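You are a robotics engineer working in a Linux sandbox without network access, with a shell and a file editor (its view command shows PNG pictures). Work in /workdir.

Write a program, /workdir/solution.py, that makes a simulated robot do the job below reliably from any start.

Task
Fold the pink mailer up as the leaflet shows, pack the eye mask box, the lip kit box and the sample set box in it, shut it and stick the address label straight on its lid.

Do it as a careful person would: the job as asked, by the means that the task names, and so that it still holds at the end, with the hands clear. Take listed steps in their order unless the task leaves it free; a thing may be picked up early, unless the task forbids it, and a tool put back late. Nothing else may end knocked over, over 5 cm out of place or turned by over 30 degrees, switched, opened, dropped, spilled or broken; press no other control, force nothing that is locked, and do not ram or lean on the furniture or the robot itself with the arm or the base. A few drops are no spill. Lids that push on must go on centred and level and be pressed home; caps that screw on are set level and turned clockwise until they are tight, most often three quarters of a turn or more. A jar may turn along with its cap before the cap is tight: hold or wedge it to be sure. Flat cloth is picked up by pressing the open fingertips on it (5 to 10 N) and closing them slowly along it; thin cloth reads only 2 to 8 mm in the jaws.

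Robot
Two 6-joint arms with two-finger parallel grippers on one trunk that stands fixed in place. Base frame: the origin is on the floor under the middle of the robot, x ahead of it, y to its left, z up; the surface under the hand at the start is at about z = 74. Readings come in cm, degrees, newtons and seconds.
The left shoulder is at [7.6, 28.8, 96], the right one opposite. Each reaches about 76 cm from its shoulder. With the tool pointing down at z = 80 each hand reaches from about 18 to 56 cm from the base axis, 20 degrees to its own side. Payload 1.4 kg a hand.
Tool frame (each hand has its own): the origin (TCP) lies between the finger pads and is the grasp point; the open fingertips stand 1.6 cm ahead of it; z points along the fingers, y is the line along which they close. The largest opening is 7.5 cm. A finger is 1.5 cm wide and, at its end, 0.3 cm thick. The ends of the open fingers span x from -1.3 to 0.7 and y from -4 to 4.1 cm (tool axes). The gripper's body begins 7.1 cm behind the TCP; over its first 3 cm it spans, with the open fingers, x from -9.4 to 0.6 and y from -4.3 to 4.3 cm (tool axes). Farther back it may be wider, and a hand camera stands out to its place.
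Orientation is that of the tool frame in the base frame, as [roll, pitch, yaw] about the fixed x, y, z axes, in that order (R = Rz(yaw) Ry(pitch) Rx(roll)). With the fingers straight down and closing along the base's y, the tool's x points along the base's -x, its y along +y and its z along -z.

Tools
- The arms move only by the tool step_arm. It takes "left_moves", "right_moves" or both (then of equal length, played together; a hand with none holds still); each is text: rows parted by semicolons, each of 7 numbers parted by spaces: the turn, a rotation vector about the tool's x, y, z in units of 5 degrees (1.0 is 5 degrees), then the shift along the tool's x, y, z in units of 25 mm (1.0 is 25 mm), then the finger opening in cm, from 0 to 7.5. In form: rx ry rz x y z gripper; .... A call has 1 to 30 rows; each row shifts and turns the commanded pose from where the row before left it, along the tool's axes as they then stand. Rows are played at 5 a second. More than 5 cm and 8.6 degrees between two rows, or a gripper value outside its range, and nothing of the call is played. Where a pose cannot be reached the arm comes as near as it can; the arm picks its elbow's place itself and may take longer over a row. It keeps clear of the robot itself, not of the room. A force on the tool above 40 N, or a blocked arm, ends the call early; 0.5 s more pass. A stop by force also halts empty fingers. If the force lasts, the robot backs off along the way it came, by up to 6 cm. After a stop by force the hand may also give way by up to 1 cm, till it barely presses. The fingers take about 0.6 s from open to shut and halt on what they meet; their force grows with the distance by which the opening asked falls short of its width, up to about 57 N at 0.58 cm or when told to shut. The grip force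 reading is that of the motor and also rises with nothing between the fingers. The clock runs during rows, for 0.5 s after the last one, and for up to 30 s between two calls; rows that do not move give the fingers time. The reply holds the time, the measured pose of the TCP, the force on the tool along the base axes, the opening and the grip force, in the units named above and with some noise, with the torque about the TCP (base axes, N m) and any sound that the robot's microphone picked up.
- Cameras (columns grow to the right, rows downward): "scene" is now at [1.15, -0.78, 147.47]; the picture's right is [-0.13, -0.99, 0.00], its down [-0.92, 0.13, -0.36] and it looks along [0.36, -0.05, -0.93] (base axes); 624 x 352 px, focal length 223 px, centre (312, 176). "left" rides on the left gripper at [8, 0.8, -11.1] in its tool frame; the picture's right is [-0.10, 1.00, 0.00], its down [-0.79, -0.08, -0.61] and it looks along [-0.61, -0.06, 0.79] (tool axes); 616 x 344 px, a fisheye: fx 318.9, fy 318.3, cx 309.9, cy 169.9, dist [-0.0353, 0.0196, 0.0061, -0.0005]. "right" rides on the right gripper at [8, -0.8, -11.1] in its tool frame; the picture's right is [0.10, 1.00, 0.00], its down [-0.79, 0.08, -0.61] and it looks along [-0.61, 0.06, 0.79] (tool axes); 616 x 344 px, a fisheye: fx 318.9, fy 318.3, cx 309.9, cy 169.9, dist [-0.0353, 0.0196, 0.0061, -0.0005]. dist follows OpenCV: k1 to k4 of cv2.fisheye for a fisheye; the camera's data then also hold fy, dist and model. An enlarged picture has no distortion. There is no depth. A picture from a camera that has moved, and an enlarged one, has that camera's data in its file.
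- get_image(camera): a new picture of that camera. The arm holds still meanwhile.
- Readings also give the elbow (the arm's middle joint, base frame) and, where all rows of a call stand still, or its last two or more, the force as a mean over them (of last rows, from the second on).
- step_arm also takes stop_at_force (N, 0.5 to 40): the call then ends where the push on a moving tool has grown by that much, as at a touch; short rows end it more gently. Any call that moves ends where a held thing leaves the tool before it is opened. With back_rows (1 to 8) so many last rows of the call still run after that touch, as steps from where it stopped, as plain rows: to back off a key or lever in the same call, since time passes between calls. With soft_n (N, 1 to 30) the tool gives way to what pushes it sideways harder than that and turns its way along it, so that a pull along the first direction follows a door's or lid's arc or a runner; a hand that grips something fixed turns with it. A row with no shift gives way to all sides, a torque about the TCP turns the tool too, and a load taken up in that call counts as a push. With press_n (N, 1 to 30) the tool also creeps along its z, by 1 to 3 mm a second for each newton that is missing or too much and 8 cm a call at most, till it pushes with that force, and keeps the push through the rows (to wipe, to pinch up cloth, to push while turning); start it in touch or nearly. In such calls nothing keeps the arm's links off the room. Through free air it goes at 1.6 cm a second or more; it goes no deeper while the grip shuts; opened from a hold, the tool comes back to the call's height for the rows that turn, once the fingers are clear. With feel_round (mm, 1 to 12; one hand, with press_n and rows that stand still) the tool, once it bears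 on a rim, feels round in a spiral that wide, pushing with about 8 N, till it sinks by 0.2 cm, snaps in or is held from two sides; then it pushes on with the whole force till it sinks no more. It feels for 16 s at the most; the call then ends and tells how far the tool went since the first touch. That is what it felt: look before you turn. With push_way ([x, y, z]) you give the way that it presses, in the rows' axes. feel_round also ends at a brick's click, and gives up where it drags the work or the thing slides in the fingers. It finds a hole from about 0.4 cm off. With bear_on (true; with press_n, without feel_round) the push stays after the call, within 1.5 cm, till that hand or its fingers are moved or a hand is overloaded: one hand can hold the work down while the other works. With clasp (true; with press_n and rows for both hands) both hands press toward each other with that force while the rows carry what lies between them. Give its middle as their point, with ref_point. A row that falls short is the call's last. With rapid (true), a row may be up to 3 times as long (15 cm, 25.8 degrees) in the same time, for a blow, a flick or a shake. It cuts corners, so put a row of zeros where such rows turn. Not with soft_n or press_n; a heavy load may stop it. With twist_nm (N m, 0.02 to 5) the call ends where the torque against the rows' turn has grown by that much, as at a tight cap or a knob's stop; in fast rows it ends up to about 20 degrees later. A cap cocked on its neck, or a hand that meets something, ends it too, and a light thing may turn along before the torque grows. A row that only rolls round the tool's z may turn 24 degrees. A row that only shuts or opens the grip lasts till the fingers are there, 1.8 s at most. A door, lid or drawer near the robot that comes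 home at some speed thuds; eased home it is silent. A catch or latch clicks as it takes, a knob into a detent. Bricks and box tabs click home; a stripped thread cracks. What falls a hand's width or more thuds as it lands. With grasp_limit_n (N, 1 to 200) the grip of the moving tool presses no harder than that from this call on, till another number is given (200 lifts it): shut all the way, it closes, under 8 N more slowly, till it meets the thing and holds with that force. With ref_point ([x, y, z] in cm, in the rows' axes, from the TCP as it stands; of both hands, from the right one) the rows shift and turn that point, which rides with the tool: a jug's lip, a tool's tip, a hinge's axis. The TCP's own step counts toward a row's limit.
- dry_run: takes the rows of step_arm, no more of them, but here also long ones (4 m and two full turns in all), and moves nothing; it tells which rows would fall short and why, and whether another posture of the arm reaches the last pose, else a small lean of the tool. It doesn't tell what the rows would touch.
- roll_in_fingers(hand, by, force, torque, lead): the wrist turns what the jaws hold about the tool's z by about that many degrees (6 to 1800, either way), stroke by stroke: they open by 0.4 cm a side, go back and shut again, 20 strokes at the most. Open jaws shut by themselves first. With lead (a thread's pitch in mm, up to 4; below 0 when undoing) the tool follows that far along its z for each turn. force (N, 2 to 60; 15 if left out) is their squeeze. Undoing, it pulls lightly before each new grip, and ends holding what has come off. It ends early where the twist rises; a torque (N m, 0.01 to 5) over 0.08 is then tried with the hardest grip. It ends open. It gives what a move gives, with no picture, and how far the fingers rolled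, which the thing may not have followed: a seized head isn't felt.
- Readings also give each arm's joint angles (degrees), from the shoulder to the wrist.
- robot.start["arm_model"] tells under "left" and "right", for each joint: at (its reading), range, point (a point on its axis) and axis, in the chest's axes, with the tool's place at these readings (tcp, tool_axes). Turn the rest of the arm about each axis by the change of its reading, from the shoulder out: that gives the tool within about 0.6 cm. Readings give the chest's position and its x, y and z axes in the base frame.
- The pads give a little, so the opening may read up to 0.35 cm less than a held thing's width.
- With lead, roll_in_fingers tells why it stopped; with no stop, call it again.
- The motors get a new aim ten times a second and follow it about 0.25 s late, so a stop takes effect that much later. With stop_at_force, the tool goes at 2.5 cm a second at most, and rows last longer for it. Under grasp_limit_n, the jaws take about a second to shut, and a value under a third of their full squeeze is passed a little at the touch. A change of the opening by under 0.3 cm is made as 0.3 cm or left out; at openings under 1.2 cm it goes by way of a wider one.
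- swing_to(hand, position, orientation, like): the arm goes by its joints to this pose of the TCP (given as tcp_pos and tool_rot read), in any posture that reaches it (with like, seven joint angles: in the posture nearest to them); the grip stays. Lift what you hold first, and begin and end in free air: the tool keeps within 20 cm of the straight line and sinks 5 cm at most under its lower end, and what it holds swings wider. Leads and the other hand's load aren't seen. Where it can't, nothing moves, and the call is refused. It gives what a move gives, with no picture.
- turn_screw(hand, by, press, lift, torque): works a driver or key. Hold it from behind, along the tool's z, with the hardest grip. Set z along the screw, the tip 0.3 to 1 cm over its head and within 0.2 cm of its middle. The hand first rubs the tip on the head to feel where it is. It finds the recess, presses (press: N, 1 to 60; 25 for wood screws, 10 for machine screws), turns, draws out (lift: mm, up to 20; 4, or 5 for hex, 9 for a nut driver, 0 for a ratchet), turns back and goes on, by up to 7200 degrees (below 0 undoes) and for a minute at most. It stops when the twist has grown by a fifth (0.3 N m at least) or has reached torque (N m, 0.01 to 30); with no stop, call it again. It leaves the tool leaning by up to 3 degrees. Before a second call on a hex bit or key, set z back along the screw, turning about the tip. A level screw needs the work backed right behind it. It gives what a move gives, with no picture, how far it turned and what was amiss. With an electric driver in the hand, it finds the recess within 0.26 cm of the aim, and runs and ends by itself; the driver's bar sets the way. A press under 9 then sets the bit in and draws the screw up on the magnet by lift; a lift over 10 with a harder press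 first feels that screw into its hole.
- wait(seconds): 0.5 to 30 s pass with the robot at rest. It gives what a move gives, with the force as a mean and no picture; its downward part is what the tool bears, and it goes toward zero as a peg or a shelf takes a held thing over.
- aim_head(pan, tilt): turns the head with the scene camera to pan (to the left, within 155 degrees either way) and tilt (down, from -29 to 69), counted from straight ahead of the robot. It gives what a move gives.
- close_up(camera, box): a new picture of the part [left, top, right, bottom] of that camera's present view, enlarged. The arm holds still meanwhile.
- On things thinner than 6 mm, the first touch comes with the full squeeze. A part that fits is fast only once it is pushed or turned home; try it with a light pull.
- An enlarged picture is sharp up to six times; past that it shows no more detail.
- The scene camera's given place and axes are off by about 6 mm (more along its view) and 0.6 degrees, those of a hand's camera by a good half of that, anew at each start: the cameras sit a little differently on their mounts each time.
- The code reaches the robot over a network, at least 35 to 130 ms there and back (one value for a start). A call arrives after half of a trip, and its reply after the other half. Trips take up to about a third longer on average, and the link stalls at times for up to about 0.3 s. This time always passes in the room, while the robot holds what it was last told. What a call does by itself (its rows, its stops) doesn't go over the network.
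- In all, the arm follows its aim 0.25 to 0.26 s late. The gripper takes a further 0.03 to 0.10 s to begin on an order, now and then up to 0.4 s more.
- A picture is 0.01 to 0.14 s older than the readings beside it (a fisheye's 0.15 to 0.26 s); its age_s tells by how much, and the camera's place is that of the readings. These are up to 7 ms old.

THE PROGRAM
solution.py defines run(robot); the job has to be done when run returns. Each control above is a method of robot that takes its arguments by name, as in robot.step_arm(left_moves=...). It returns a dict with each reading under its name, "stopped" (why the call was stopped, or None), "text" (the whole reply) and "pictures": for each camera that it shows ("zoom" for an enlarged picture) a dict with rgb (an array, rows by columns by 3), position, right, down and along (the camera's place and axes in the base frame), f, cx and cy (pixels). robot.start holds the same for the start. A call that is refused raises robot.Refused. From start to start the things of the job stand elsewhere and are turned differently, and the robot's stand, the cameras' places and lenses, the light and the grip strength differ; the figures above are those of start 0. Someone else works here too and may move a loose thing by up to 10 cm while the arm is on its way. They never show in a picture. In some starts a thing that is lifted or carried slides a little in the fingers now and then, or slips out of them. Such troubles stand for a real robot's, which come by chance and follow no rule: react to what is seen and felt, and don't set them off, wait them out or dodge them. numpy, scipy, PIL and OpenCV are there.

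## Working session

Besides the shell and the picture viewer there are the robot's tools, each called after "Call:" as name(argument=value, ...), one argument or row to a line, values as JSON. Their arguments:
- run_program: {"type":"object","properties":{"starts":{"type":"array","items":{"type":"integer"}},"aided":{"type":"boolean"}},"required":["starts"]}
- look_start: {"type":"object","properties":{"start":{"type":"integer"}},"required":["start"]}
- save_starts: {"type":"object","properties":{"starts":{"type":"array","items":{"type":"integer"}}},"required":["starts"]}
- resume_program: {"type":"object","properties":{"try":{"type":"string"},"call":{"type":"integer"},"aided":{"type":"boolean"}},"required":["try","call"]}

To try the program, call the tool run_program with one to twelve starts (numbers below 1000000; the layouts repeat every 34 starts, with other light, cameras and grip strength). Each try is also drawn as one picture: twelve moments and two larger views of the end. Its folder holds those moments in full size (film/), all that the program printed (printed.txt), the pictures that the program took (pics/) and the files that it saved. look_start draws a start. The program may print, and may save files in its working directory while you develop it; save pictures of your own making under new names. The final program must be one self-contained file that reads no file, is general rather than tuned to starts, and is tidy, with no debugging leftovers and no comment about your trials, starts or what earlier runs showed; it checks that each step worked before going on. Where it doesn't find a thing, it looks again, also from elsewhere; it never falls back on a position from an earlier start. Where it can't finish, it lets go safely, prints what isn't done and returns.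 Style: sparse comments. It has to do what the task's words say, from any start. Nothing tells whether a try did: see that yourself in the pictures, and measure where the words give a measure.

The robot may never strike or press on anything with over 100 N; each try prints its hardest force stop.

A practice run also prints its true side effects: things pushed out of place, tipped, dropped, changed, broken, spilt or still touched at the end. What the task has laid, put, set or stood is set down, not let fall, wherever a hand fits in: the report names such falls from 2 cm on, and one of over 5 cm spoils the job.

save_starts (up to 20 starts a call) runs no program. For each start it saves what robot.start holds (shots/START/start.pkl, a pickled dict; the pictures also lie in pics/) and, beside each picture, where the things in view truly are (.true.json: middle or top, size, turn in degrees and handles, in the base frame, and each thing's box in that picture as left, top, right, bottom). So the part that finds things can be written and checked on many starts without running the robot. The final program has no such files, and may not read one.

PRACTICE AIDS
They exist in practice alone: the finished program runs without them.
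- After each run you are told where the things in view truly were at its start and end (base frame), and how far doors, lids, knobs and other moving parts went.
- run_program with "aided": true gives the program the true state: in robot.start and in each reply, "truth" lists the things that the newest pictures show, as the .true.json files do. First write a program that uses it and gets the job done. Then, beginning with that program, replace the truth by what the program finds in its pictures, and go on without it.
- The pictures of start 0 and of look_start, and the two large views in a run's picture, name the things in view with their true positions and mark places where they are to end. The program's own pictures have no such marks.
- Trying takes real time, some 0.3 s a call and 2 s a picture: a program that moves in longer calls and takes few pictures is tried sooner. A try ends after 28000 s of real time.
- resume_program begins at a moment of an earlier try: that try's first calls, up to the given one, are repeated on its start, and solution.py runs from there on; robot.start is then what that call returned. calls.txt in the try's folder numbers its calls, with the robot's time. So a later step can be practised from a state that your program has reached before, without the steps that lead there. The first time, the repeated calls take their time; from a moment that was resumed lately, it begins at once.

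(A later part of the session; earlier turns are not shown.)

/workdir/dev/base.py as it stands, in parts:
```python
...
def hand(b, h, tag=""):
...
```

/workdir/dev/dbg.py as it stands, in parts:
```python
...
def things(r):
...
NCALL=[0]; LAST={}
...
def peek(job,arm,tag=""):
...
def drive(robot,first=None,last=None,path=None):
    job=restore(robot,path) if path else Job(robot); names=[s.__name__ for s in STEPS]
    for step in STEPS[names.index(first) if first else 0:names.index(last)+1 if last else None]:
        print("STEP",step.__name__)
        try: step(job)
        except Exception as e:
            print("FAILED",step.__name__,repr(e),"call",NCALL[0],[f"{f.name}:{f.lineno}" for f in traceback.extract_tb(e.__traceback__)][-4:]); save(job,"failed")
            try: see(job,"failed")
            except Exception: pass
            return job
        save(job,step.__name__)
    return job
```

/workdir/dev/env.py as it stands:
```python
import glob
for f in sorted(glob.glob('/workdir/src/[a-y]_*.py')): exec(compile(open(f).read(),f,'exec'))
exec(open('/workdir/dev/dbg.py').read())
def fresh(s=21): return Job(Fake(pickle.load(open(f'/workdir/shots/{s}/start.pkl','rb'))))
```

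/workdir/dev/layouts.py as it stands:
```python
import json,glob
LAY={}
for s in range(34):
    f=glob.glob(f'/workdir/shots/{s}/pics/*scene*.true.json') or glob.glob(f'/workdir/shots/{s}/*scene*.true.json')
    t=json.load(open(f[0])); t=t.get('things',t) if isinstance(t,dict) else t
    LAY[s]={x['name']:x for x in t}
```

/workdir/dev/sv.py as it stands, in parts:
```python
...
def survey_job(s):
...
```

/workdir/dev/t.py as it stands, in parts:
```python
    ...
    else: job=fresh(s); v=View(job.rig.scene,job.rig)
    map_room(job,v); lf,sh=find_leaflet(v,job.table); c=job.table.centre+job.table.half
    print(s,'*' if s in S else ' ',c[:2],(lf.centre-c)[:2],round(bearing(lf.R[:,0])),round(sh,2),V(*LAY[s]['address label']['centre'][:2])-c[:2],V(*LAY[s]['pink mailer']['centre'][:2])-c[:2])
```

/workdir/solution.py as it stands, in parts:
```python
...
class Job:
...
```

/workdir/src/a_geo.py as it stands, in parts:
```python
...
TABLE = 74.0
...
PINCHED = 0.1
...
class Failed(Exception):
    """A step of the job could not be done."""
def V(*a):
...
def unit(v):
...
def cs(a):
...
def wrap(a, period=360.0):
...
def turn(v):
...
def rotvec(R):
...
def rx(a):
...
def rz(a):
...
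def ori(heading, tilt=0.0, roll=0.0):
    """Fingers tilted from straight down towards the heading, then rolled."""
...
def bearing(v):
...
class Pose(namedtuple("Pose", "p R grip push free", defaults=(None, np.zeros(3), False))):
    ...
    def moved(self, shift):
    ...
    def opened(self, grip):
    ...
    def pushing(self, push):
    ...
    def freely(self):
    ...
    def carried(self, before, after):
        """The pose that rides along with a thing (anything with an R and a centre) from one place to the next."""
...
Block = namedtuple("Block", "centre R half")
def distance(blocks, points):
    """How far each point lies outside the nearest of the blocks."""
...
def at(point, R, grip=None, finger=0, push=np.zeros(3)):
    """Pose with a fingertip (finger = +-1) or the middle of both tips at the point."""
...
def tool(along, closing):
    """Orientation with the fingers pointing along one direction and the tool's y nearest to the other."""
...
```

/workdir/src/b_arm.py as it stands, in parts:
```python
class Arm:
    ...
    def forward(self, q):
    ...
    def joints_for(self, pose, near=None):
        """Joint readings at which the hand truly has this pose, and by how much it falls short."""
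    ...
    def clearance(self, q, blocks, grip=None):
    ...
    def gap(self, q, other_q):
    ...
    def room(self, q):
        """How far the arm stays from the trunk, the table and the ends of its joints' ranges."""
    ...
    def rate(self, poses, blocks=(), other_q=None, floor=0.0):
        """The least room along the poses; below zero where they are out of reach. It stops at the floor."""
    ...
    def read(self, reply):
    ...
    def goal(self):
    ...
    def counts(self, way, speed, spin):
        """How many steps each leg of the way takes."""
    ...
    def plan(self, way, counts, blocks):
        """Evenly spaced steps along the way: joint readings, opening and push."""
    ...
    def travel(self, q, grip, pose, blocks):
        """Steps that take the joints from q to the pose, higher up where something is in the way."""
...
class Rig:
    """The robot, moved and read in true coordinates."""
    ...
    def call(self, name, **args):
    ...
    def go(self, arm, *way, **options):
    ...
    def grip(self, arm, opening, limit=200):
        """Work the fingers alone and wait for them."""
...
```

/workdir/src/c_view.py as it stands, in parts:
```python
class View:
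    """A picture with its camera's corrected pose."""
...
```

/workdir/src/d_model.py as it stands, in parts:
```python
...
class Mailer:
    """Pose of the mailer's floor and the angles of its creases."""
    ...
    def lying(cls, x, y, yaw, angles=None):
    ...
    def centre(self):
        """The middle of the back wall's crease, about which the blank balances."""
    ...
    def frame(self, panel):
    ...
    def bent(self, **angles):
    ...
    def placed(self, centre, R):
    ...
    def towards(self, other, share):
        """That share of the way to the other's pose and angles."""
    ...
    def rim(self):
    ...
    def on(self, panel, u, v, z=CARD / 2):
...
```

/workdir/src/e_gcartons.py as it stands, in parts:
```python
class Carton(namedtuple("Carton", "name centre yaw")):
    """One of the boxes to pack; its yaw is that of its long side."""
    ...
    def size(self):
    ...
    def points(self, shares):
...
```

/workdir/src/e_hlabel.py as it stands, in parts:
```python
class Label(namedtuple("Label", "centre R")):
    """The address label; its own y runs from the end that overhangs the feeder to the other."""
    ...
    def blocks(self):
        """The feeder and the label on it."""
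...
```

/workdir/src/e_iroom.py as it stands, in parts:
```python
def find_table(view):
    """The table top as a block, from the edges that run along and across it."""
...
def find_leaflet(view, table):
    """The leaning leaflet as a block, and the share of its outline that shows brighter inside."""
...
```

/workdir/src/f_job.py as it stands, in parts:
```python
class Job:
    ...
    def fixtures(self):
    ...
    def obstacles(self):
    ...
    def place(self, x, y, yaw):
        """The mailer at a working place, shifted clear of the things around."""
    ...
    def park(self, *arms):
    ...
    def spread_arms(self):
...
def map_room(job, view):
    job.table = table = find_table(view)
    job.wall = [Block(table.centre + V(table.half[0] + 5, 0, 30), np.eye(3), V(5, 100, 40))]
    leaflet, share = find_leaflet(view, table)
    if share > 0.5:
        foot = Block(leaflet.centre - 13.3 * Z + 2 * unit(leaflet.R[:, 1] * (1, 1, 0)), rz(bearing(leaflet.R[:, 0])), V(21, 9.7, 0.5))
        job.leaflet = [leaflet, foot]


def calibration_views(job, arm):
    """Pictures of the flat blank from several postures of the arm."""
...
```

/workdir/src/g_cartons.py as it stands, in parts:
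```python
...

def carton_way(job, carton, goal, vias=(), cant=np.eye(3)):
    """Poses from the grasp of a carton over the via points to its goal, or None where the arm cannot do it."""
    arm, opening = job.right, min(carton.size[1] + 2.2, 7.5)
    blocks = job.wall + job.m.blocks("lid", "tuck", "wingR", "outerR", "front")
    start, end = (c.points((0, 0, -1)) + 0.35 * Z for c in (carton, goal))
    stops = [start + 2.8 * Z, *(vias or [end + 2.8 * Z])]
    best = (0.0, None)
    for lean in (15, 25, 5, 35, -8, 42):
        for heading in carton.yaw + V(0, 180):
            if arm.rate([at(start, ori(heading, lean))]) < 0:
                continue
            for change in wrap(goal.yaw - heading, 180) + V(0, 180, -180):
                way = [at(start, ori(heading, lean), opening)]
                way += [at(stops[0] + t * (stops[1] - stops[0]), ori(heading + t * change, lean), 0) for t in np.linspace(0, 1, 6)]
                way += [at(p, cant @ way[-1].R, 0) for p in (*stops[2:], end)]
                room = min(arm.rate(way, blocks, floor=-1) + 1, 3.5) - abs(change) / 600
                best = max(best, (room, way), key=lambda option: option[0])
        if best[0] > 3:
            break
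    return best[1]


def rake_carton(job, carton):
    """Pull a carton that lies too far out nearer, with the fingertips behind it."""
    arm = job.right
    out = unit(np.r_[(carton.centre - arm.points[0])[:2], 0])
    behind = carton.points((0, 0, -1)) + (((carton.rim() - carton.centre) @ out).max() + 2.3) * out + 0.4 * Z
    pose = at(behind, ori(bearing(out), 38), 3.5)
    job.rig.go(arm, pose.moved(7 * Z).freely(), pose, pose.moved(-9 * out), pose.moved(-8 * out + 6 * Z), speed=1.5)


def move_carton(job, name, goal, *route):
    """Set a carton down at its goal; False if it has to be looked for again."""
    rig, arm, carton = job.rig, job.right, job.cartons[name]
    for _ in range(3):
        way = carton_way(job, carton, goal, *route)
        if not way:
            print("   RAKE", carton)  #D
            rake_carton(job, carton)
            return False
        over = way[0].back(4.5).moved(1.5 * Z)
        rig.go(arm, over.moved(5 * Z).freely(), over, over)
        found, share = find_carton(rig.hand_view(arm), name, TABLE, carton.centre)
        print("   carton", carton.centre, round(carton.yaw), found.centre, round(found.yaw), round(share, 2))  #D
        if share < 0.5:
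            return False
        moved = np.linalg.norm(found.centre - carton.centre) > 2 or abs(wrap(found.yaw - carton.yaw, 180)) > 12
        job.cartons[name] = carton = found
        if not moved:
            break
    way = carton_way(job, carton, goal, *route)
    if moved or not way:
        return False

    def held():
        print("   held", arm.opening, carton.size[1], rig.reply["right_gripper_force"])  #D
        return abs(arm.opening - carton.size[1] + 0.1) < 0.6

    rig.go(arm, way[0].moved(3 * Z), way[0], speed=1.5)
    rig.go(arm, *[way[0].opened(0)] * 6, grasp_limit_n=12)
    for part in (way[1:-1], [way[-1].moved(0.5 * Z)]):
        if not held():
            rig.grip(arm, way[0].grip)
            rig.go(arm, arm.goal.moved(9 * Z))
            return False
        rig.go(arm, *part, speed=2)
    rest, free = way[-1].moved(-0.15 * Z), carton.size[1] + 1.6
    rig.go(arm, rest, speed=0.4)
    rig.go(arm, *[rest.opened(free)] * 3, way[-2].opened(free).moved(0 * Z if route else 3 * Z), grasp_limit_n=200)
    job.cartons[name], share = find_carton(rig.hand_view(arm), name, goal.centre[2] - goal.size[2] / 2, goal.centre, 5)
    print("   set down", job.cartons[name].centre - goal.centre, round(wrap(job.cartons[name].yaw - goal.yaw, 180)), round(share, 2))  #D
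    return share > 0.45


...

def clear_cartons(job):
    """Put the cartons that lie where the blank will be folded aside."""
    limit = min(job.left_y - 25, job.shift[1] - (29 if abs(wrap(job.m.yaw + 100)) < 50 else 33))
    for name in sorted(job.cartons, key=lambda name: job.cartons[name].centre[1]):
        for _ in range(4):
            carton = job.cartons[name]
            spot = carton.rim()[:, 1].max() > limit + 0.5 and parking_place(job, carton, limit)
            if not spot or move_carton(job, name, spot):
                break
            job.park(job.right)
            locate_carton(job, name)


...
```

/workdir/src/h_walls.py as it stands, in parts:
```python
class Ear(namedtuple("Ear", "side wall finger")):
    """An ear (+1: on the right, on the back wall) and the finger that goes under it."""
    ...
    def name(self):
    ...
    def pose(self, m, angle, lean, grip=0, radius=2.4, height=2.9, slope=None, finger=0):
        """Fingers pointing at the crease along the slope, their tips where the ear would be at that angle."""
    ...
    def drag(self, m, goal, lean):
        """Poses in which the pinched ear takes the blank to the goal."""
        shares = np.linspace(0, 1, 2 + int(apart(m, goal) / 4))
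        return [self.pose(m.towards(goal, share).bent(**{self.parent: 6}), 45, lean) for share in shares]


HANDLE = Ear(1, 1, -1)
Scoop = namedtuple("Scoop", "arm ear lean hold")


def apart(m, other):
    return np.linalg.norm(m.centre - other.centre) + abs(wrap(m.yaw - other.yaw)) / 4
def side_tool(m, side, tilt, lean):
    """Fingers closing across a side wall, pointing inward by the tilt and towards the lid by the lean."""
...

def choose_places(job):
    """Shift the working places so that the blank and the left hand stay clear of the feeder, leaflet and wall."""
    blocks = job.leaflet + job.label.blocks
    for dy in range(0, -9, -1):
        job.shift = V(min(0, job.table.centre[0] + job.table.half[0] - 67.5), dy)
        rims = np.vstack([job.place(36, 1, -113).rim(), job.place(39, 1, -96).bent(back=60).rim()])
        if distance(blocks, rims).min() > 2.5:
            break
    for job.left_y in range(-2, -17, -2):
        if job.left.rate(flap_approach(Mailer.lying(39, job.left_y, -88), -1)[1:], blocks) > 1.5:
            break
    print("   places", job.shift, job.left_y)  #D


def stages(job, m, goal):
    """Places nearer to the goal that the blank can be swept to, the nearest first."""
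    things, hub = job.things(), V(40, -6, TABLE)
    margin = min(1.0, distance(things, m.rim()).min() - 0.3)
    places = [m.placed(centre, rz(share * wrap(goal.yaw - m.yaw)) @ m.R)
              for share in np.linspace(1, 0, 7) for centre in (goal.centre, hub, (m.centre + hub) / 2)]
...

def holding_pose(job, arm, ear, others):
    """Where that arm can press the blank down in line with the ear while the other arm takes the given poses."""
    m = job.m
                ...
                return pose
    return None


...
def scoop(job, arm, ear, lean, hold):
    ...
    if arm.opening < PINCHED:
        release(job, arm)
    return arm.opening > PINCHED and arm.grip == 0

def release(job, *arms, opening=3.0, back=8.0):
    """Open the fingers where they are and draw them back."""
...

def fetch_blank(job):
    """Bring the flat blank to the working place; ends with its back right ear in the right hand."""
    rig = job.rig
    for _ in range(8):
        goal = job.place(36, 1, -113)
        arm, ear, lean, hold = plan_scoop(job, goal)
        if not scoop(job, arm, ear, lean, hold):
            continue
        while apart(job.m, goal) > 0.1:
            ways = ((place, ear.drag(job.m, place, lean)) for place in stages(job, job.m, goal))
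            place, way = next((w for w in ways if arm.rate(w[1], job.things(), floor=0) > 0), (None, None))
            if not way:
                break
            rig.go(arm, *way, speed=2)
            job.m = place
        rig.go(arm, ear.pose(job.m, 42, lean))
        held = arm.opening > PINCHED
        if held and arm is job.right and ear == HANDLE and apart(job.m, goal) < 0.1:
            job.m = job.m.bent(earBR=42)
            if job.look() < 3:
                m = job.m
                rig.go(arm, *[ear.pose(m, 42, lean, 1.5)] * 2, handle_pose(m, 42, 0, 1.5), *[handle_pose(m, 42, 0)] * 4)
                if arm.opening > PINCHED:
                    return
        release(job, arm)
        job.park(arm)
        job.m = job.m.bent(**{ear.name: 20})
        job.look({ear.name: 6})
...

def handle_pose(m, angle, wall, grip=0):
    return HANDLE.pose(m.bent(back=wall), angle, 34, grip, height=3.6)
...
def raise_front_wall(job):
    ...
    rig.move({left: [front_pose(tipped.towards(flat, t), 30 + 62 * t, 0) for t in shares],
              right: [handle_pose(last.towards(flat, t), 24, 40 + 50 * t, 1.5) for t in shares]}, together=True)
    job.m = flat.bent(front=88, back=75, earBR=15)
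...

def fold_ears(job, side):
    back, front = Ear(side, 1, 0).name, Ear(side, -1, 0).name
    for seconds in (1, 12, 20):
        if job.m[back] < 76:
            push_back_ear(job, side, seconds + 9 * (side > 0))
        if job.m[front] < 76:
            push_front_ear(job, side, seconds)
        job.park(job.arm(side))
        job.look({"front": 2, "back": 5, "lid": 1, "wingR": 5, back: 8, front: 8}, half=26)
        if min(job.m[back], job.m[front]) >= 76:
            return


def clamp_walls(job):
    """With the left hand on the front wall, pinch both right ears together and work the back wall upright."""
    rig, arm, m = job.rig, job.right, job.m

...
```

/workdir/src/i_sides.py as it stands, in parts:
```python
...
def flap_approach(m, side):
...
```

```bash
cd /workdir && cat > dev/dry.py <<'E'
# offline kinematic dry run: python dev/dry.py [starts...]   (env V=1 verbose, FIRST/LAST steps)
import sys,os,io,contextlib,builtins
exec(open('/workdir/dev/sv.py').read()); exec(open('/workdir/dev/layouts.py').read())
OUT=[]; CUR=[""]; JOB=[None]; ROWS=[0]
def _c(self,name,**a):
    NCALL[0]+=1
    for arm in self.arms.values():
        arm.q=arm.aim.copy(); arm.read_p,arm.read_R=arm.forward(arm.q)[:2]
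        arm.opening=arm.grip if arm.grip>0.05 else WIDTH[0]
    ROWS[0]+=max([a.get(k,"").count(";")+1 for k in("left_moves","right_moves")])*0.2+0.6+a.get("seconds",0)
    self.clicks+=1; self.reply=dict(stopped=None,text="",time_s=0,right_gripper_force=0,left_gripper_force=0); return self.reply
Rig.call=_c; WIDTH=[0.66]
_move=Rig.move
def move(self,ways,speed=3.0,spin=6.5,**o):
    job=JOB[0]; cn={a:a.counts(w,speed,spin) for a,w in ways.items()}
    if o.get("together"): cn=dict.fromkeys(ways,np.max(list(cn.values()),0))
    pl={a:a.plan(ways[a],cn[a],self.obstacles()) if a in ways else [(a.aim,a.grip,0)] for a in (self.left,self.right)}
    st=[f for f in traceback.extract_stack() if '/src/' in f.filename and f.name not in('go','park')][-1]; where=f"{st.name}:{st.lineno}"
    l,r=pl[self.left],pl[self.right]
    g=min(self.left.gap(l[min(i,len(l)-1)][0],r[min(i,len(r)-1)][0]) for i in range(max(len(l),len(r))))
    if g<1: OUT.append(f"GAP {where} {g:.1f}")
    for a,w in ways.items():
        P=pl[a]; rm=[a.room(p[0]) for p in P]
        if min(rm)<0.6:
            q=P[int(np.argmin(rm))][0]; mg=np.minimum(q-a.limits[:,0],a.limits[:,1]-q)
            OUT.append(f"ROOM {where} {a.name[0]} {min(rm):.1f}"+(f" J{mg.argmin()+1}" if mg.min()/3<=min(rm)+.01 else ""))
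        miss=max([a.joints_for(p,P[min(int(np.sum(cn[a][:i+1]))-1,len(P)-1)][0])[1] for i,p in enumerate(w) if not p.free],default=0)
        if miss>0.3: OUT.append(f"MISS {where} {a.name[0]} {miss:.1f}")
        sets=[("wall",job.wall),("leaflet",job.leaflet),("feeder",job.label.blocks[:1] if job.label else [])]
        if "carton" not in where: sets.append(("cartons",[c.block for c in job.cartons.values()]))
        for n,b in sets:
            c=min(a.clearance(p[0],b,p[1]) for p in P)
            if c<0.7: OUT.append(f"HIT {where} {a.name[0]} {n} {c:.1f}")
        if w[0].free and job.m:
            n=len(a.travel(a.aim,a.grip,w[0] if w[0].grip is not None else w[0].opened(a.grip),self.obstacles())); c=min(a.clearance(p[0],job.m.blocks(),p[1]) for p in P[:n])
            if c<0.3: OUT.append(f"HIT {where} {a.name[0]} mailer {c:.1f}")
    return _move(self,ways,speed,spin,**o)
Rig.move=move
see=peek=tell=save=lambda *a,**k:None
Rig.hand_view=Rig.scene_view=lambda *a:None
def look(self,free=None,*a,**k):
    if "back" in (free or {}) and k.get("shift")==0.3: self.m=self.m.bent(back=88)
    c=distance(self.things(),self.m.rim()).min()
    if c<0.5 and CUR[0] not in("survey","clear_cartons"): OUT.append(f"BLANK {CUR[0]} {c:.1f}")
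    return 0.0
Job.look=look
def locate_carton(job,name):
    if getattr(job,"raked",None): job.cartons[name]=job.cartons[name]._replace(centre=job.cartons[name].centre+job.raked[0]); job.raked=None
_rake=rake_carton
def rake_carton(job,c): OUT.append(f"RAKE {c.name} {c.centre[:2]}"); _rake(job,c); job.raked=[-6.5*unit(np.r_[(c.centre-job.right.points[0])[:2],0])]
_mc=move_carton; GOAL=[None]
def move_carton(job,name,goal,*r):
    WIDTH[0]=goal.size[1]; GOAL[0]=goal
    try: return _mc(job,name,goal,*r)
    finally: WIDTH[0]=0.66
def find_carton(view,name,base=TABLE,near=None,reach=0): return (GOAL[0] if reach==5 else JOB[0].cartons[name]),1.0
def fit_label(view,start,*a,**k): return start,1.0
def setup(s,rng=None):
    L=LAY[s%34]; job=JOB[0]=fresh(s%34); m=L['pink mailer']; lb=L['address label']
    v=survey_job(s)[1][0] if s in S else View(job.rig.scene,job.rig); t=find_table(v); c=t.centre+t.half
    if s not in S and not (55<c[1]-m['centre'][1]<70 and 19<c[1]-lb['centre'][1]<31): c[1]=(m['centre'][1]+62+lb['centre'][1]+25)/2; t=t._replace(centre=c-t.half)
    lf=find_leaflet(v,t) if s in S else (Block(c+V(-15,-21.5,13.3),rz(-90)@rx(60),V(21,14.85,.3)),1)
    g=globals(); ft,fl=g['find_table'],g['find_leaflet']; g['find_table']=lambda v:t; g['find_leaflet']=lambda v,t:lf
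    map_room(job,None); g['find_table'],g['find_leaflet']=ft,fl
    job.label=Label(V(*lb['centre']),rz(lb['yaw'])); job.m=Mailer.lying(*m['centre'][:2],m['yaw'])
    job.cartons={n:Carton(n,V(*L[n]['centre']),L[n]['yaw']) for n in Carton.KINDS}
    return job
def survey(job):
    job.spread_arms()
    for a in (job.right,job.left):
        n=len(calibration_views(job,a))
        if n<3: OUT.append(f"VIEWS {a.name} {n}")
STEPS[0]=survey
def dry(s):
    job=setup(s); OUT.clear(); ROWS[0]=0; buf=io.StringIO(); t0=time.time(); last=os.environ.get("LAST")
    with contextlib.redirect_stdout(buf):
        for step in STEPS:
            CUR[0]=step.__name__
            try: step(job)
            except Exception as e: OUT.append(f"FAILED {CUR[0]} {e!r} "+" ".join(f"{f.name}:{f.lineno}" for f in traceback.extract_tb(e.__traceback__)[1:4])); break
            if CUR[0]==last: break
    notes=[l.strip() for l in buf.getvalue().split("\n") if os.environ.get("V") or l.strip().startswith(("places","scooped","plan"))]
    print(f"== {s} sim {ROWS[0]:.0f}s cpu {time.time()-t0:.0f}s |"," | ".join(notes).replace("Ear(side=","(").replace("wall=","").replace("finger=","").replace(" 0.66",""))
    if OUT: print("     "+"; ".join(dict.fromkeys(OUT)))
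    return job
if __name__=="__main__":
    for s in ([int(a) for a in sys.argv[1:]] or range(34)): dry(s)
E
time python dev/dry.py 4 0 3
```

```text
== 4 sim 369s cpu 19s | places [ 0. -8.] -14 | scooped right (1, 1, -1) 0
     HIT push_back_ear:250 l leaflet 0.2; ROOM push_front_ear:266 l 0.6; GAP roll_side:49 0.9; GAP roll_side:51 0.8; GAP roll_side:49 0.3; GAP roll_side:51 0.3; HIT pack:109 r mailer 0.3
== 0 sim 354s cpu 17s | places [ 0. -3.] -2 | scooped right (1, 1, -1) 0
     HIT push_back_ear:250 l leaflet -1.6; HIT push_back_ear:251 l leaflet -0.6; ROOM push_front_ear:266 l 0.6; GAP roll_side:49 0.1; GAP roll_side:51 0.1; GAP roll_side:49 0.3; GAP roll_side:51 0.3; HIT pack:109 r mailer 0.3
== 3 sim 103s cpu 7s | places [ 0. -4.] -12 | scooped right (-1, 1, -1) 10
     FAILED fetch_blank Failed('the right hand cannot reach [ 48. -23.  82.]') fetch_blank:177 release:150 move:17
real	0m44.073s
user	0m41.937s
sys	0m0.323s
```

```bash
cd /workdir && cat > dev/t.py <<'E'
__name__="x"; exec(open('dev/dry.py').read())
job=setup(4)
print(job.leaflet[0].centre,job.leaflet[1].centre,job.label.blocks[0].centre)
for dy in range(0,-9,-2):
    job.shift=V(0,dy)
    print(dy,[[distance([b],m.rim()).min().round(1) for b in job.leaflet+job.label.blocks] for m in (job.place(36,1,-113),job.place(39,1,-96).bent(back=60))])
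E
python dev/t.py
```

```text
[58.  34.5 87.3] [60.  34.5 74. ] [42.61 31.23 77.75]
0 [[np.float64(1.2), np.float64(1.0), np.float64(2.0), np.float64(8.7)], [np.float64(3.1), np.float64(3.1), np.float64(0.7), np.float64(8.6)]]
-2 [[np.float64(1.2), np.float64(1.0), np.float64(3.9), np.float64(9.8)], [np.float64(3.2), np.float64(3.3), np.float64(2.7), np.float64(9.7)]]
-4 [[np.float64(1.2), np.float64(1.0), np.float64(5.7), np.float64(11.1)], [np.float64(3.8), np.float64(3.7), np.float64(4.7), np.float64(11.1)]]
-6 [[np.float64(1.4), np.float64(1.3), np.float64(7.6), np.float64(12.6)], [np.float64(3.8), np.float64(3.7), np.float64(6.7), np.float64(12.7)]]
-8 [[np.float64(2.3), np.float64(2.2), np.float64(9.5), np.float64(14.2)], [np.float64(3.8), np.float64(3.7), np.float64(8.7), np.float64(14.4)]]
```

```bash
cd /workdir && cat > dev/sub.py <<'E'
def sub(f,a,b,n=1):
    f='/workdir/src/'+[x for x in __import__('os').listdir('/workdir/src') if x.startswith(f)][0]
    s=open(f).read(); assert s.count(a)>=1,(f,a); open(f,'w').write(s.replace(a,b) if n==0 else s.replace(a,b,n))
def fn(f,name,text,kind="def "):
    """replace a top-level def"""
    import re,os
    f='/workdir/src/'+[x for x in os.listdir('/workdir/src') if x.startswith(f)][0]
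    s=open(f).read(); a=re.search(r'^'+kind+name+r'\b',s,re.M).start(); m=re.search(r'\n\n\n',s[a:]); b=a+m.end() if m else len(s)
    open(f,'w').write(s[:a]+(text.strip('\n')+'\n\n\n' if text.strip() else '')+s[b:])
E
python - <<'E'
exec(open('/workdir/dev/sub.py').read())
fn('h_','choose_places','''
def choose_places(job):
    """Shift the working places so that the blank and the left hand stay clear of the feeder, leaflet and wall."""
    blocks, blank = job.fixtures(), job.m

    def blank_room(shift):
        job.shift = shift
        rims = np.vstack([job.place(36, 1, -113).rim(), job.place(39, 1, -96).bent(back=60).rim()])
        return min(distance(blocks, rims).min(), 2.5) + shift @ (0.5, 0.15)

    def hand_room(y):
        m = Mailer.lying(39, y, -88, blank.angles).bent(back=88)
        poses = flap_approach(m, -1) + back_ear_way(m, -1)[:6]
        return min(min(job.left.clearance(job.left.joints_for(pose)[0], blocks, 0) for pose in poses), 2.0) + 0.1 * min(y + 4, 0)

    job.shift = max((V(x, y) for x in (0, -1, -2) for y in range(0, -9, -1)), key=blank_room)
    job.left_y = max(range(-4, -17, -2), key=hand_room)
    print("   places", job.shift, job.left_y)  #D
''')
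fn('h_','push_back_ear','''
def back_ear_way(m, side):
    """Poses in which a fingertip pushes a back ear right round; low down where the wall is loose, or it would open."""
    name, loose, outward = Ear(side, 1, 0).name, m["back"] < 82, side * m.R[:, 0]
    m = m.bent(back=min(m["back"], 72)) if loose else m
    way = [at(m.bent(**{name: a}).on(name, side * 12.4, 7.3 if loose else 8.3, -0.35),
              side_tool(m, side, 45, np.interp(a, (0, 130), (0, 42))), 0) for a in (-20, *range(0, 166 if loose else 196, 15))]
    return [way[0].moved(5 * outward + 5 * Z).freely(), way[0].moved(3 * outward), *way]


def front_ear_way(m, side):
    def tip(angle):
        c, s = cs(angle)
        height, tilt, lean = (3.8, 20, np.interp(angle, (0, 120), (10, 0))) if side > 0 else (4.6, 35, 16)
        return at(m(side * (9 + 3.6 * c + 0.4 * s), -5.9 + 3.6 * s - 0.6 * c, height), side_tool(m, side, tilt, lean), 0)

    return [tip(-30).moved(8 * Z).freely(), tip(-30).moved(3 * Z), *map(tip, range(-30, 181, 15))]
''')
fn('h_','push_front_ear','''
def push_ear(job, side, way, seconds):
    rig, arm = job.rig, job.arm(side)
    rig.go(arm, *way[:3])
    rig.go(arm, *way[3:], speed=2)
    see(job, "ear", (4 * side, 0, 3), 20)  #D
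    rig.call("wait", seconds=seconds)
    rig.go(arm, *way[:6:-1], way[7].moved(5 * side * job.m.R[:, 0] + 7 * Z))
''')
fn('h_','fold_ears','''
def fold_ears(job, side):
    back, front = Ear(side, 1, 0).name, Ear(side, -1, 0).name
    for seconds in (1, 12, 20):
        if job.m[back] < 76:
            loose = job.m["back"] < 82
            push_ear(job, side, back_ear_way(job.m, side), seconds + 9 * loose)
            job.m = job.m.bent(back=64 if loose else job.m["back"], **{back: 90})
        if job.m[front] < 76:
            push_ear(job, side, front_ear_way(job.m, side), seconds)
            job.m = job.m.bent(**{front: 88})
        job.park(job.arm(side))
        job.look({"front": 2, "back": 5, "lid": 1, "wingR": 5, back: 8, front: 8}, half=26)
        if min(job.m[back], job.m[front]) >= 76:
            return
''')
sub('h_','''        shares = np.linspace(0, 1, 2 + int(apart(m, goal) / 4))
        return [self.pose(m.towards(goal, share).bent(**{self.parent: 6}), 45, lean) for share in shares]''','''        shares = np.linspace(0, 1, 2 + int(apart(m, goal) / 4))
        way = [self.pose(m.towards(goal, share).bent(**{self.parent: 6}), 45, lean) for share in shares]
        return way + [way[-1].back(4)]''')
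sub('h_','rig.go(arm, *way, speed=2)\n            job.m = place','rig.go(arm, *way[:-1], speed=2)\n            job.m = place')
sub('h_','''        release(job, arm)
        job.park(arm)''','''        release(job, arm, back=4)
        job.park(arm)''')
sub('h_','''        release(job, arm)
    return''','''        release(job, arm, back=4)
    return''')
E
(LAST=clamp_walls python dev/dry.py $(seq 0 16) > /tmp/a.txt 2>&1 & LAST=clamp_walls python dev/dry.py $(seq 17 33) > /tmp/b.txt 2>&1; wait); cat /tmp/a.txt /tmp/b.txt
```

```text
== 0 sim 214s cpu 7s | places [ 0. -3.] -12 | scooped right (1, 1, -1) 0
== 1 sim 215s cpu 7s | places [0. 0.] -4 | scooped right (1, 1, -1) -20
== 2 sim 240s cpu 8s | places [0. 0.] -4 | scooped right (1, 1, -1) 0
     RAKE sample set box [ 66.7 -17.3]; MISS rake_carton:33 r 2.2; ROOM move_carton:70 r -0.4; ROOM move_carton:70 r -0.5; ROOM move_carton:72 r -0.5; ROOM move_carton:73 r -0.5
== 3 sim 147s cpu 15s | places [ 0. -3.] -12 | scooped right (-1, 1, -1) 20 | scooped left (1, -1, 1) -10
     ROOM fetch_blank:174 l 0.1; ROOM release:156 l -0.4; FAILED fetch_blank Failed('no ear of the blank is within reach') fetch_blank:164 plan_scoop:116
== 4 sim 226s cpu 9s | places [-1. -1.] -16 | scooped right (1, 1, -1) 0
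     ROOM push_ear:265 r 0.5
== 5 sim 224s cpu 10s | places [ 0. -7.] -16 | scooped right (1, 1, -1) 0
== 6 sim 226s cpu 10s | places [ 0. -5.] -14 | scooped right (1, 1, -1) 0
== 7 sim 225s cpu 7s | places [0. 0.] -4 | scooped right (1, 1, -1) 0
== 8 sim 143s cpu 10s | places [0. 0.] -4 | scooped left (-1, 1, -1) 20 | scooped left (-1, 1, 1) 0
     FAILED fetch_blank Failed('the left hand cannot reach [49.  9. 77.]') fetch_blank:174 go:302 move:17
== 9 sim 221s cpu 8s | places [0. 0.] -4 | scooped right (1, 1, -1) -20
== 10 sim 228s cpu 9s | places [0. 0.] -4 | scooped right (1, 1, -1) 0
== 11 sim 49s cpu 3s | places [0. 0.] -8
     FAILED clear_cartons Failed('the right hand cannot reach [ 58. -18.  87.]') clear_cartons:98 move_carton:54 move_carton:46
== 12 sim 227s cpu 7s | places [0. 0.] -6 | scooped right (1, 1, -1) 0
== 13 sim 227s cpu 7s | places [0. 0.] -10 | scooped right (1, 1, -1) 0
== 14 sim 215s cpu 6s | places [0. 0.] -4 | scooped right (1, 1, -1) 0
== 15 sim 65s cpu 3s | places [0. 0.] -6
     FAILED clear_cartons Failed('the right hand cannot reach [ 55. -14.  87.]') clear_cartons:98 move_carton:54 move_carton:46
== 16 sim 223s cpu 6s | places [0. 0.] -10 | scooped right (1, 1, -1) 0
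== 17 sim 76s cpu 3s | places [0. 0.] -4
     RAKE lip kit box [ 61.9 -13.1]; FAILED clear_cartons Failed('the right hand cannot reach [ 55. -14.  87.]') clear_cartons:98 move_carton:54 move_carton:46
== 18 sim 212s cpu 6s | places [-1. -2.] -16 | scooped right (1, 1, -1) 0
     ROOM push_ear:265 r 0.5
== 19 sim 48s cpu 3s | places [0. 0.] -4
     FAILED clear_cartons Failed('the right hand cannot reach [ 54. -12.  87.]') clear_cartons:98 move_carton:54 move_carton:46
== 20 sim 210s cpu 6s | places [0. 0.] -6 | scooped right (1, 1, -1) 0
== 21 sim 228s cpu 7s | places [ 0. -1.] -14 | scooped right (1, 1, -1) 0
== 22 sim 214s cpu 7s | places [ 0. -2.] -12 | scooped right (1, 1, -1) 0
== 23 sim 215s cpu 7s | places [0. 0.] -8 | scooped right (1, 1, -1) 0
== 24 sim 211s cpu 6s | places [0. 0.] -4 | scooped right (1, 1, -1) 0
== 25 sim 226s cpu 6s | places [0. 0.] -4 | scooped right (1, 1, -1) 0
== 26 sim 214s cpu 6s | places [ 0. -1.] -10 | scooped right (1, 1, -1) 0
== 27 sim 238s cpu 7s | places [0. 0.] -4 | scooped right (1, 1, -1) 0
     RAKE sample set box [ 61.5 -25.5]
== 28 sim 50s cpu 3s | places [ 0. -4.] -12
     RAKE eye mask box [ 25.1 -34.1]; FAILED clear_cartons Failed('the right hand cannot reach [ 22. -33.  76.]') clear_cartons:98 move_carton:54 move_carton:43
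== 29 sim 229s cpu 7s | places [0. 0.] -4 | scooped right (1, 1, -1) 0
     MISS move_carton:46 r 2.8
== 30 sim 217s cpu 6s | places [0. 0.] -8 | scooped right (1, 1, -1) 0
== 31 sim 213s cpu 6s | places [ 0. -2.] -10 | scooped right (1, 1, -1) 0
== 32 sim 62s cpu 4s | places [ 0. -3.] -12
     FAILED fetch_blank Failed('no ear of the blank is within reach') fetch_blank:164 plan_scoop:116
== 33 sim 213s cpu 9s | places [0. 0.] -6 | scooped right (1, 1, -1) 0
```

```bash
cd /workdir && cat > src/g_ashove.py <<'E'
def apart(thing, other, spread=14.0):
    """How far apart two places of a thing are, counting its turn at the distance spread from its centre."""
    swing = np.radians(np.linalg.norm(rotvec(thing.R @ other.R.T)))
    return np.hypot(np.linalg.norm(thing.centre - other.centre), spread * swing)


def on_table(job, point, margin):
    return (np.abs(point - job.table.centre) < job.table.half - margin)[:2].all()


def finger_way(arm, points, blocks):
    """Poses of the closed fingertips along the points, or None where the arm cannot go there."""
    for tilt in (16, 26, 4):
        way = [at(p, ori(bearing(p - arm.points[0]), tilt), 0) for p in points]
        if arm.rate([way[0].moved(3 * Z), *way, way[-1].moved(3 * Z)], blocks, floor=1.0) > 1.0:
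            return way
    return None


def shove(job, thing, goal, contacts, rim, spread, blocks):
    """One push with a fingertip that brings a thing nearer to the goal; returns the place it should then have.

    contacts are points on its sides with their outward normals; spread is the mean lever of its friction.
    """
    start, options = Block(thing.centre, thing.R, None), []
    margin = min(1.5, distance(blocks, rim).min() - 0.2)
    for point, normal in contacts:
        spin = np.cross(normal, point - start.centre) / spread ** 2
        step = 2 / np.linalg.norm(np.cross(spin, point - start.centre) - normal)
        place, Q, tips = start, np.eye(3), [point + 2.2 * normal, point + 0.4 * normal]
        while len(tips) < 14 and distance(blocks, np.array(tips)).min() > 1.5:
            place = Block(place.centre - step * Q @ normal, turn(np.degrees(step * spin)) @ place.R, None)
            Q = place.R @ start.R.T
            tips = tips + [place.centre + Q @ (tips[1] - start.centre)]
            if distance(blocks, place.centre + (rim - start.centre) @ Q.T).min() < margin:
                break
            if on_table(job, place.centre, 8) and all(on_table(job, p, 1.5) for p in tips):
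                options.append((apart(place, goal, spread), tips, place))
    for cost, tips, place in sorted(options, key=lambda option: option[0]):
        if cost > apart(start, goal, spread) - 0.4:
            break
        for arm in sorted((job.left, job.right), key=lambda arm: -arm.side * tips[-1][1]):
            way = finger_way(arm, tips[::-1], blocks)
            if way:
                way, press = way[::-1], -4 * Z * (tips[0][2] < TABLE + 0.5)
                print("   shove", arm.name, tips[0], tips[-1], place.centre, round(bearing(place.R[:, 0])))  #D
                job.rig.go(arm, way[0].moved(4 * Z).freely(), way[0].moved(Z))
                job.rig.go(arm, *[pose.pushing(press) for pose in way], speed=1.2)
                job.rig.go(arm, way[-1].moved(0.5 * (way[-2].p - way[-1].p) + Z), way[-2].moved(5 * Z), arm.rest)
                return place
    return None


E
python - <<'E'
exec(open('/workdir/dev/sub.py').read())
fn('h_','Ear','''
def ear_pose(m, angle, lean, grip=0, radius=2.4, height=2.9, slope=None, finger=0):
    """Fingers pointing at the back right ear's crease along the slope, their tips where it would be at that angle."""
    R, (c, s) = m.bent(earBR=angle if slope is None else slope).frame("earBR"), cs(lean)
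    point = m.bent(earBR=angle).on("earBR", 8.98 + radius, 5.9 + height)
    return at(point, tool(R @ V(-c, -s, 0), R[:, 2]), grip, finger)


def scoop_pose(m, lean, angle, radius, slope=82):
    return ear_pose(m, angle, lean, 4, radius, slope=slope, finger=-1)


def handle_pose(m, angle, wall, grip=0):
    return ear_pose(m.bent(back=wall), angle, 34, grip, height=3.6)
''',"class ")
s=open('/workdir/src/h_walls.py').read()
s=s.replace('''HANDLE = Ear(1, 1, -1)
Scoop = namedtuple("Scoop", "arm ear lean hold")


''','')
open('/workdir/src/h_walls.py','w').write(s)
fn('h_','apart',''); fn('h_','stages',''); fn('h_','holding_pose','')
fn('h_','plan_scoop','''
def drag_places(m, goal):
    return [m.towards(goal, share) for share in np.linspace(0, 1, 2 + int(apart(m, goal) / 3))]


def plan_scoop(job, goal):
    """The right hand's lean and the left hand's hold for taking the blank to the goal by its ear, or None."""
    m, things, arm = job.m, job.things(), job.right
    places = drag_places(m, goal)
    room = [distance(things, place.rim()).min() for place in places]
    if min(room) < min(1.0, room[0], room[-1]) - 0.3 or not on_table(job, m(16, 8.8), 1):
        return None
    for lean in (0, -8, 8, -15):
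        poses = [scoop_pose(m, lean, *p) for p in ((0, 7), (56, 5.4), (3, 7, 48), (42, 2.4, 45))]
        way = [poses[0].moved(6 * Z), *poses, *[ear_pose(place, 45, lean) for place in places]]
        if arm.rate(way, things, floor=1.0) < 1.0:
            continue
        joints = [arm.joints_for(pose)[0] for pose in poses]
        for point in (m(u, v, CARD) for u, v in ((-4, 5), (-7, 5), (-4, 8.8), (-11, 3))):
            for tilt, swing in ((12, 8), (12, -30), (20, 0), (3, 0)):
                hold = at(point, ori(bearing(point - job.left.points[0]) + swing, tilt), 7)
                if all(job.left.rate([hold, hold.moved(8 * Z)], things, q, 1.5) > 1.5 for q in joints):
                    return lean, hold
    return None


def shove_blank(job):
    m, goal = job.m, job.place(36, -2, -100)
    edges = ((19, 5.5, Y), (19, -5.5, -Y), (22.4, 3, X), (22.4, -3, X), (7.7, 26, X), (13.5, 19.3, X), (3.5, 29.3, Y),
             (4, -12.1, -Y), (10, -11.9, -Y), (14.4, -8.5, X), (14.4, 8.5, X))
    contacts = [(m(k * u, v), m.R @ (normal * (k, 1, 1))) for u, v, normal in edges for k in (-1, 1)]
    place = shove(job, m, goal, contacts, m.rim(), 14.5, job.things())
    if not place:
        raise Failed("the blank cannot be brought within reach")
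    job.m = m.placed(place.centre, place.R)
    job.look(shift=2, spin=8, half=42)
''')
fn('h_','scoop','''
def scoop(job, lean, hold):
    """Lift the back right ear off the table and pinch it, while the left hand holds the blank; False if that missed."""
    rig, arm, left, planned = job.rig, job.right, job.left, job.m
    over = scoop_pose(planned, lean, 0, 7)
    rig.go(left, hold.moved(8 * Z).freely(), hold.moved(3 * Z))
    rig.go(arm, over.moved(6 * Z).freely(), over.moved(3 * Z), over.moved(3 * Z))
    if job.look(dict(earBR=2 + planned["earBR"] / 2), arm) > 2.5:
        return False
    m, hold = job.m, hold.carried(planned, job.m)
    inward = -m.R[:, 0]

    def tip(*place):
        return scoop_pose(m, lean, *place)

    rig.move({left: [hold.moved(Z), hold, hold.pushing(-16 * Z)], arm: [tip(0, 7).moved(1.3 * Z)]}, speed=0.7)
    if m["earBR"] < 14:
        down, edge = tip(-0.5, 6.44), tip(-0.5, 5.44)
        rig.go(arm, down, down.pushing(-1.5 * Z), edge.pushing(-Z), edge.pushing(6 * inward - Z), speed=0.7)
        rig.go(arm, *[tip(a, 5.44).pushing(6 * (cs(a / 2)[0] * inward - cs(a / 2)[1] * Z)) for a in range(4, 57, 4)])
        peek(job, arm, "lifted")  #D
        rig.go(arm, tip(45, 6.2), tip(25, 8, 65), speed=2)
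    rig.go(arm, tip(3, 7, 48), speed=2)
    rig.go(arm, tip(4, 4.5, 48), tip(15, 3.2, 48), tip(42, 2.4, 45), speed=1)
    rig.go(arm, *[ear_pose(m, 45, lean, grip, finger=-1) for grip in (3, 2, 1)], *[ear_pose(m, 45, lean)] * 3)
    rig.go(left, hold.moved(Z), hold.moved(8 * Z), left.rest)
    job.m = m.bent(earBR=42)
    print("   scooped", lean, arm.opening)  #D
    return arm.opening > PINCHED
''')
fn('h_','fetch_blank','''
def fetch_blank(job):
    """Bring the flat blank to the working place; ends with its back right ear in the right hand."""
    rig, arm, goal = job.rig, job.right, job.place(36, 1, -113).bent(earBR=42)
    job.park(job.left, arm)
    job.look(half=42)
    for _ in range(5):
        for _ in range(12):
            plan = plan_scoop(job, goal)
            if plan:
                break
            shove_blank(job)
        if plan and scoop(job, *plan):
            lean = plan[0]
            rig.go(arm, *[ear_pose(m.bent(back=6), 45, lean) for m in drag_places(job.m, goal)], ear_pose(goal, 42, lean), speed=2)
            job.m = goal
            if arm.opening > PINCHED and job.look() < 3:
                m = job.m
                rig.go(arm, *[ear_pose(m, 42, lean, 1.5)] * 2, handle_pose(m, 42, 0, 1.5), *[handle_pose(m, 42, 0)] * 4)
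                if arm.opening > PINCHED:
                    return
        release(job, arm, back=4)
        job.park(job.left, arm)
        job.m = job.m.bent(earBR=min(job.m["earBR"], 12))
        job.look(dict(earBR=8), half=42)
    raise Failed("the blank could not be picked up")
''')
s=open('/workdir/src/h_walls.py').read()
i=s.rindex('def handle_pose'); j=s.index('\n\n\n',i); s=s[:i]+s[j+3:]
s=s.replace('Ear(side, 1, 0).name','"earB" + "LR"[side > 0]').replace('Ear(side, -1, 0).name','"earF" + "LR"[side > 0]')
open('/workdir/src/h_walls.py','w').write(s)
fn('g_c','carton_way','''
def carton_way(job, carton, goal, vias=(), cant=np.eye(3)):
    """Poses from over a carton, by its grasp and the via points, to its goal; None where the arm cannot do it."""
    arm, opening = job.right, min(carton.size[1] + 2.2, 7.5)
    blocks = job.wall + job.m.blocks("lid", "tuck", "wingR", "outerR", "front")
    start, end = (c.points((0, 0, -1)) + 0.35 * Z for c in (carton, goal))
    stops = [start + 2.8 * Z, *(vias or [end + 2.8 * Z])]
    best = (0.0, None)
    for along, lean in [(along, lean) for along in (0, -2, 2) for lean in (15, 25, 5, 35, -8, 42, -20)]:
        def grasp(point, heading, grip=0, cant=np.eye(3)):
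            return at(point + along * rz(heading)[:, 0], cant @ ori(heading, lean), grip)

        for heading in carton.yaw + V(0, 180):
            first = grasp(start, heading, opening)
            begin = [first.back(4.5).moved(1.5 * Z), first]
            if arm.rate(begin) < 0:
                continue
            for change in wrap(goal.yaw - heading, 180) + V(0, 180, -180):
                way = begin + [grasp(stops[0] + t * (stops[1] - stops[0]), heading + t * change) for t in np.linspace(0, 1, 6)]
                way += [grasp(point, heading + change, 0, cant) for point in (*stops[2:], end)]
                room = min(arm.rate(way, blocks), 2.0) - abs(change) / 600 - abs(along) / 5
                best = max(best, (room + 0.7 if room > -0.5 and arm.rate(way) > 0.3 else 0, way), key=lambda option: option[0])
        if best[0] > 2.2:
            break
    return best[1]
''')
fn('g_c','rake_carton','''
def rake_carton(job, carton):
    """Pull a carton that lies too far out nearer, with the fingertips behind it or as far over it as they reach."""
    arm = job.right
    out = unit(np.r_[(carton.centre - arm.points[0])[:2], 0])
    behind = carton.points((0, 0, -1)) + (((carton.rim() - carton.centre) @ out).max() + 2.3) * out + 0.4 * Z
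    for short in range(8):
        pose = at(behind - short * out, ori(bearing(out), 42), 3.5)
        if arm.rate([pose.moved(3.5 * Z), pose], job.wall) > 0:
            job.rig.go(arm, pose.moved(3.5 * Z).freely(), pose, pose.moved(-9 * out), pose.moved(-8 * out + 6 * Z), speed=1.5)
            return
''')
sub('g_c','''        over = way[0].back(4.5).moved(1.5 * Z)
        rig.go(arm, over.moved(5 * Z).freely(), over, over)
''','''        rig.go(arm, way[0].freely(), way[0], way[0])
''')
sub('g_c','''    rig.go(arm, way[0].moved(3 * Z), way[0], speed=1.5)
    rig.go(arm, *[way[0].opened(0)] * 6, grasp_limit_n=12)
    for part in (way[1:-1], [way[-1].moved(0.5 * Z)]):
        if not held():
            rig.grip(arm, way[0].grip)
            rig.go(arm, arm.goal.moved(9 * Z))''','''    rig.go(arm, way[1].moved(2.8 * Z), way[1], speed=1.5)
    rig.go(arm, *[way[1].opened(0)] * 6, grasp_limit_n=12)
    for part in (way[2:-1], [way[-1].moved(0.5 * Z)]):
        if not held():
            rig.grip(arm, way[0].grip)
            rig.go(arm, arm.goal.moved(3 * Z))''')
sub('g_c','way[-2].opened(free).moved(0 * Z if route else 3 * Z)','way[-2].opened(free).back(0 if route else 3)')
E
sed -i 's/("places","scooped","plan")/("places","scooped","plan","shove")/' dev/dry.py
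(LAST=fetch_blank python dev/dry.py $(seq 0 16) > /tmp/a.txt 2>&1 & LAST=fetch_blank python dev/dry.py $(seq 17 33) > /tmp/b.txt 2>&1; wait); cat /tmp/a.txt /tmp/b.txt | sed 's/ 74\. *\]/]/g; s/\.[0-9]*\([] ]\)/\1/g' | cut -c1-700
```

```text
== 0 sim 100s cpu 4s | places [ 0 -3] -12 | scooped 0
== 1 sim 102s cpu 4s | places [0 0] -4 | scooped -15
== 2 sim 63s cpu 3s | places [0 0] -4
     RAKE sample set box [ 66 -17]; FAILED clear_cartons Failed('the right hand cannot reach [ 62 -18  76]') clear_cartons:104 move_carton:54 move_carton:50
== 3 sim 161s cpu 8s | places [ 0 -3] -12 | shove right [ 45 -17 ] [55  -8] [39  2] 147 | shove left [42 24] [25  7] [36 -9] -178 | shove right [ 55  -10 ] [45 12] [32 -1] -132 | shove right [ 40 -22 ] [ 48 -16  ] [34  0] -118 | scooped 8
== 4 sim 112s cpu 8s | places [-1 -1] -16 | scooped 0
== 5 sim 111s cpu 5s | places [ 0 -7] -16 | scooped 0
== 6 sim 112s cpu 5s | places [ 0 -5] -14 | scooped 0
== 7 sim 112s cpu 5s | places [0 0] -4 | scooped 0
== 8 sim 141s cpu 8s | places [0 0] -4 | shove right [ 62 -15 ] [ 44 -16 ] [40  3] -35 | shove left [44 25] [62 10] [45 -2] -75 | scooped -8
== 9 sim 106s cpu 5s | places [0 0] -4 | scooped -15
== 10 sim 116s cpu 5s | places [0 0] -4 | scooped 0
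== 11 sim 114s cpu 5s | places [0 0] -8 | scooped 0
== 12 sim 113s cpu 5s | places [0 0] -6 | scooped 0
== 13 sim 114s cpu 6s | places [0 0] -10 | scooped 0
== 14 sim 102s cpu 4s | places [0 0] -4 | scooped 0
== 15 sim 116s cpu 5s | places [0 0] -6 | scooped 0
== 16 sim 109s cpu 5s | places [0 0] -10 | scooped 0
== 17 sim 141s cpu 7s | places [0 0] -4 | shove left [52 28] [63 12] [48  0] -98 | scooped 0
     RAKE lip kit box [ 61 -13]
== 18 sim 99s cpu 4s | places [-1 -2] -16 | scooped 0
== 19 sim 101s cpu 4s | places [0 0] -4 | scooped -8
== 20 sim 97s cpu 6s | places [0 0] -6 | scooped 0
== 21 sim 114s cpu 6s | places [ 0 -1] -14 | scooped 0
== 22 sim 100s cpu 6s | places [ 0 -2] -12 | scooped 0
== 23 sim 101s cpu 5s | places [0 0] -8 | scooped 0
== 24 sim 97s cpu 4s | places [0 0] -4 | scooped 0
== 25 sim 112s cpu 5s | places [0 0] -4 | scooped 0
== 26 sim 101s cpu 5s | places [ 0 -1] -10 | scooped 0
== 27 sim 116s cpu 6s | places [0 0] -4 | scooped 0
     ROOM move_carton:79 r 0.2
== 28 sim 115s cpu 8s | places [ 0 -4] -12 | shove right [ 43 -29 ] [ 55 -22 ] [43 -4] -124 | scooped 0
     RAKE eye mask box [ 25 -34]; RAKE eye mask box [ 18 -32]; RAKE eye mask box [ 12 -31]; RAKE eye mask box [  6 -30]
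== 29 sim 116s cpu 7s | places [0 0] -4 | scooped 0
== 30 sim 103s cpu 4s | places [0 0] -8 | scooped 0
== 31 sim 100s cpu 4s | places [ 0 -2] -10 | scooped 0
== 32 sim 128s cpu 5s | places [ 0 -3] -12 | shove left [26 14] [52 14] [45 -6] -40 | shove right [ 61 -17 ] [ 39 -29 ] [ 38 -10 ] -85 | scooped 0
     HIT shove:49 l leaflet 0.5
== 33 sim 100s cpu 4s | places [0 0] -6 | scooped 0
```

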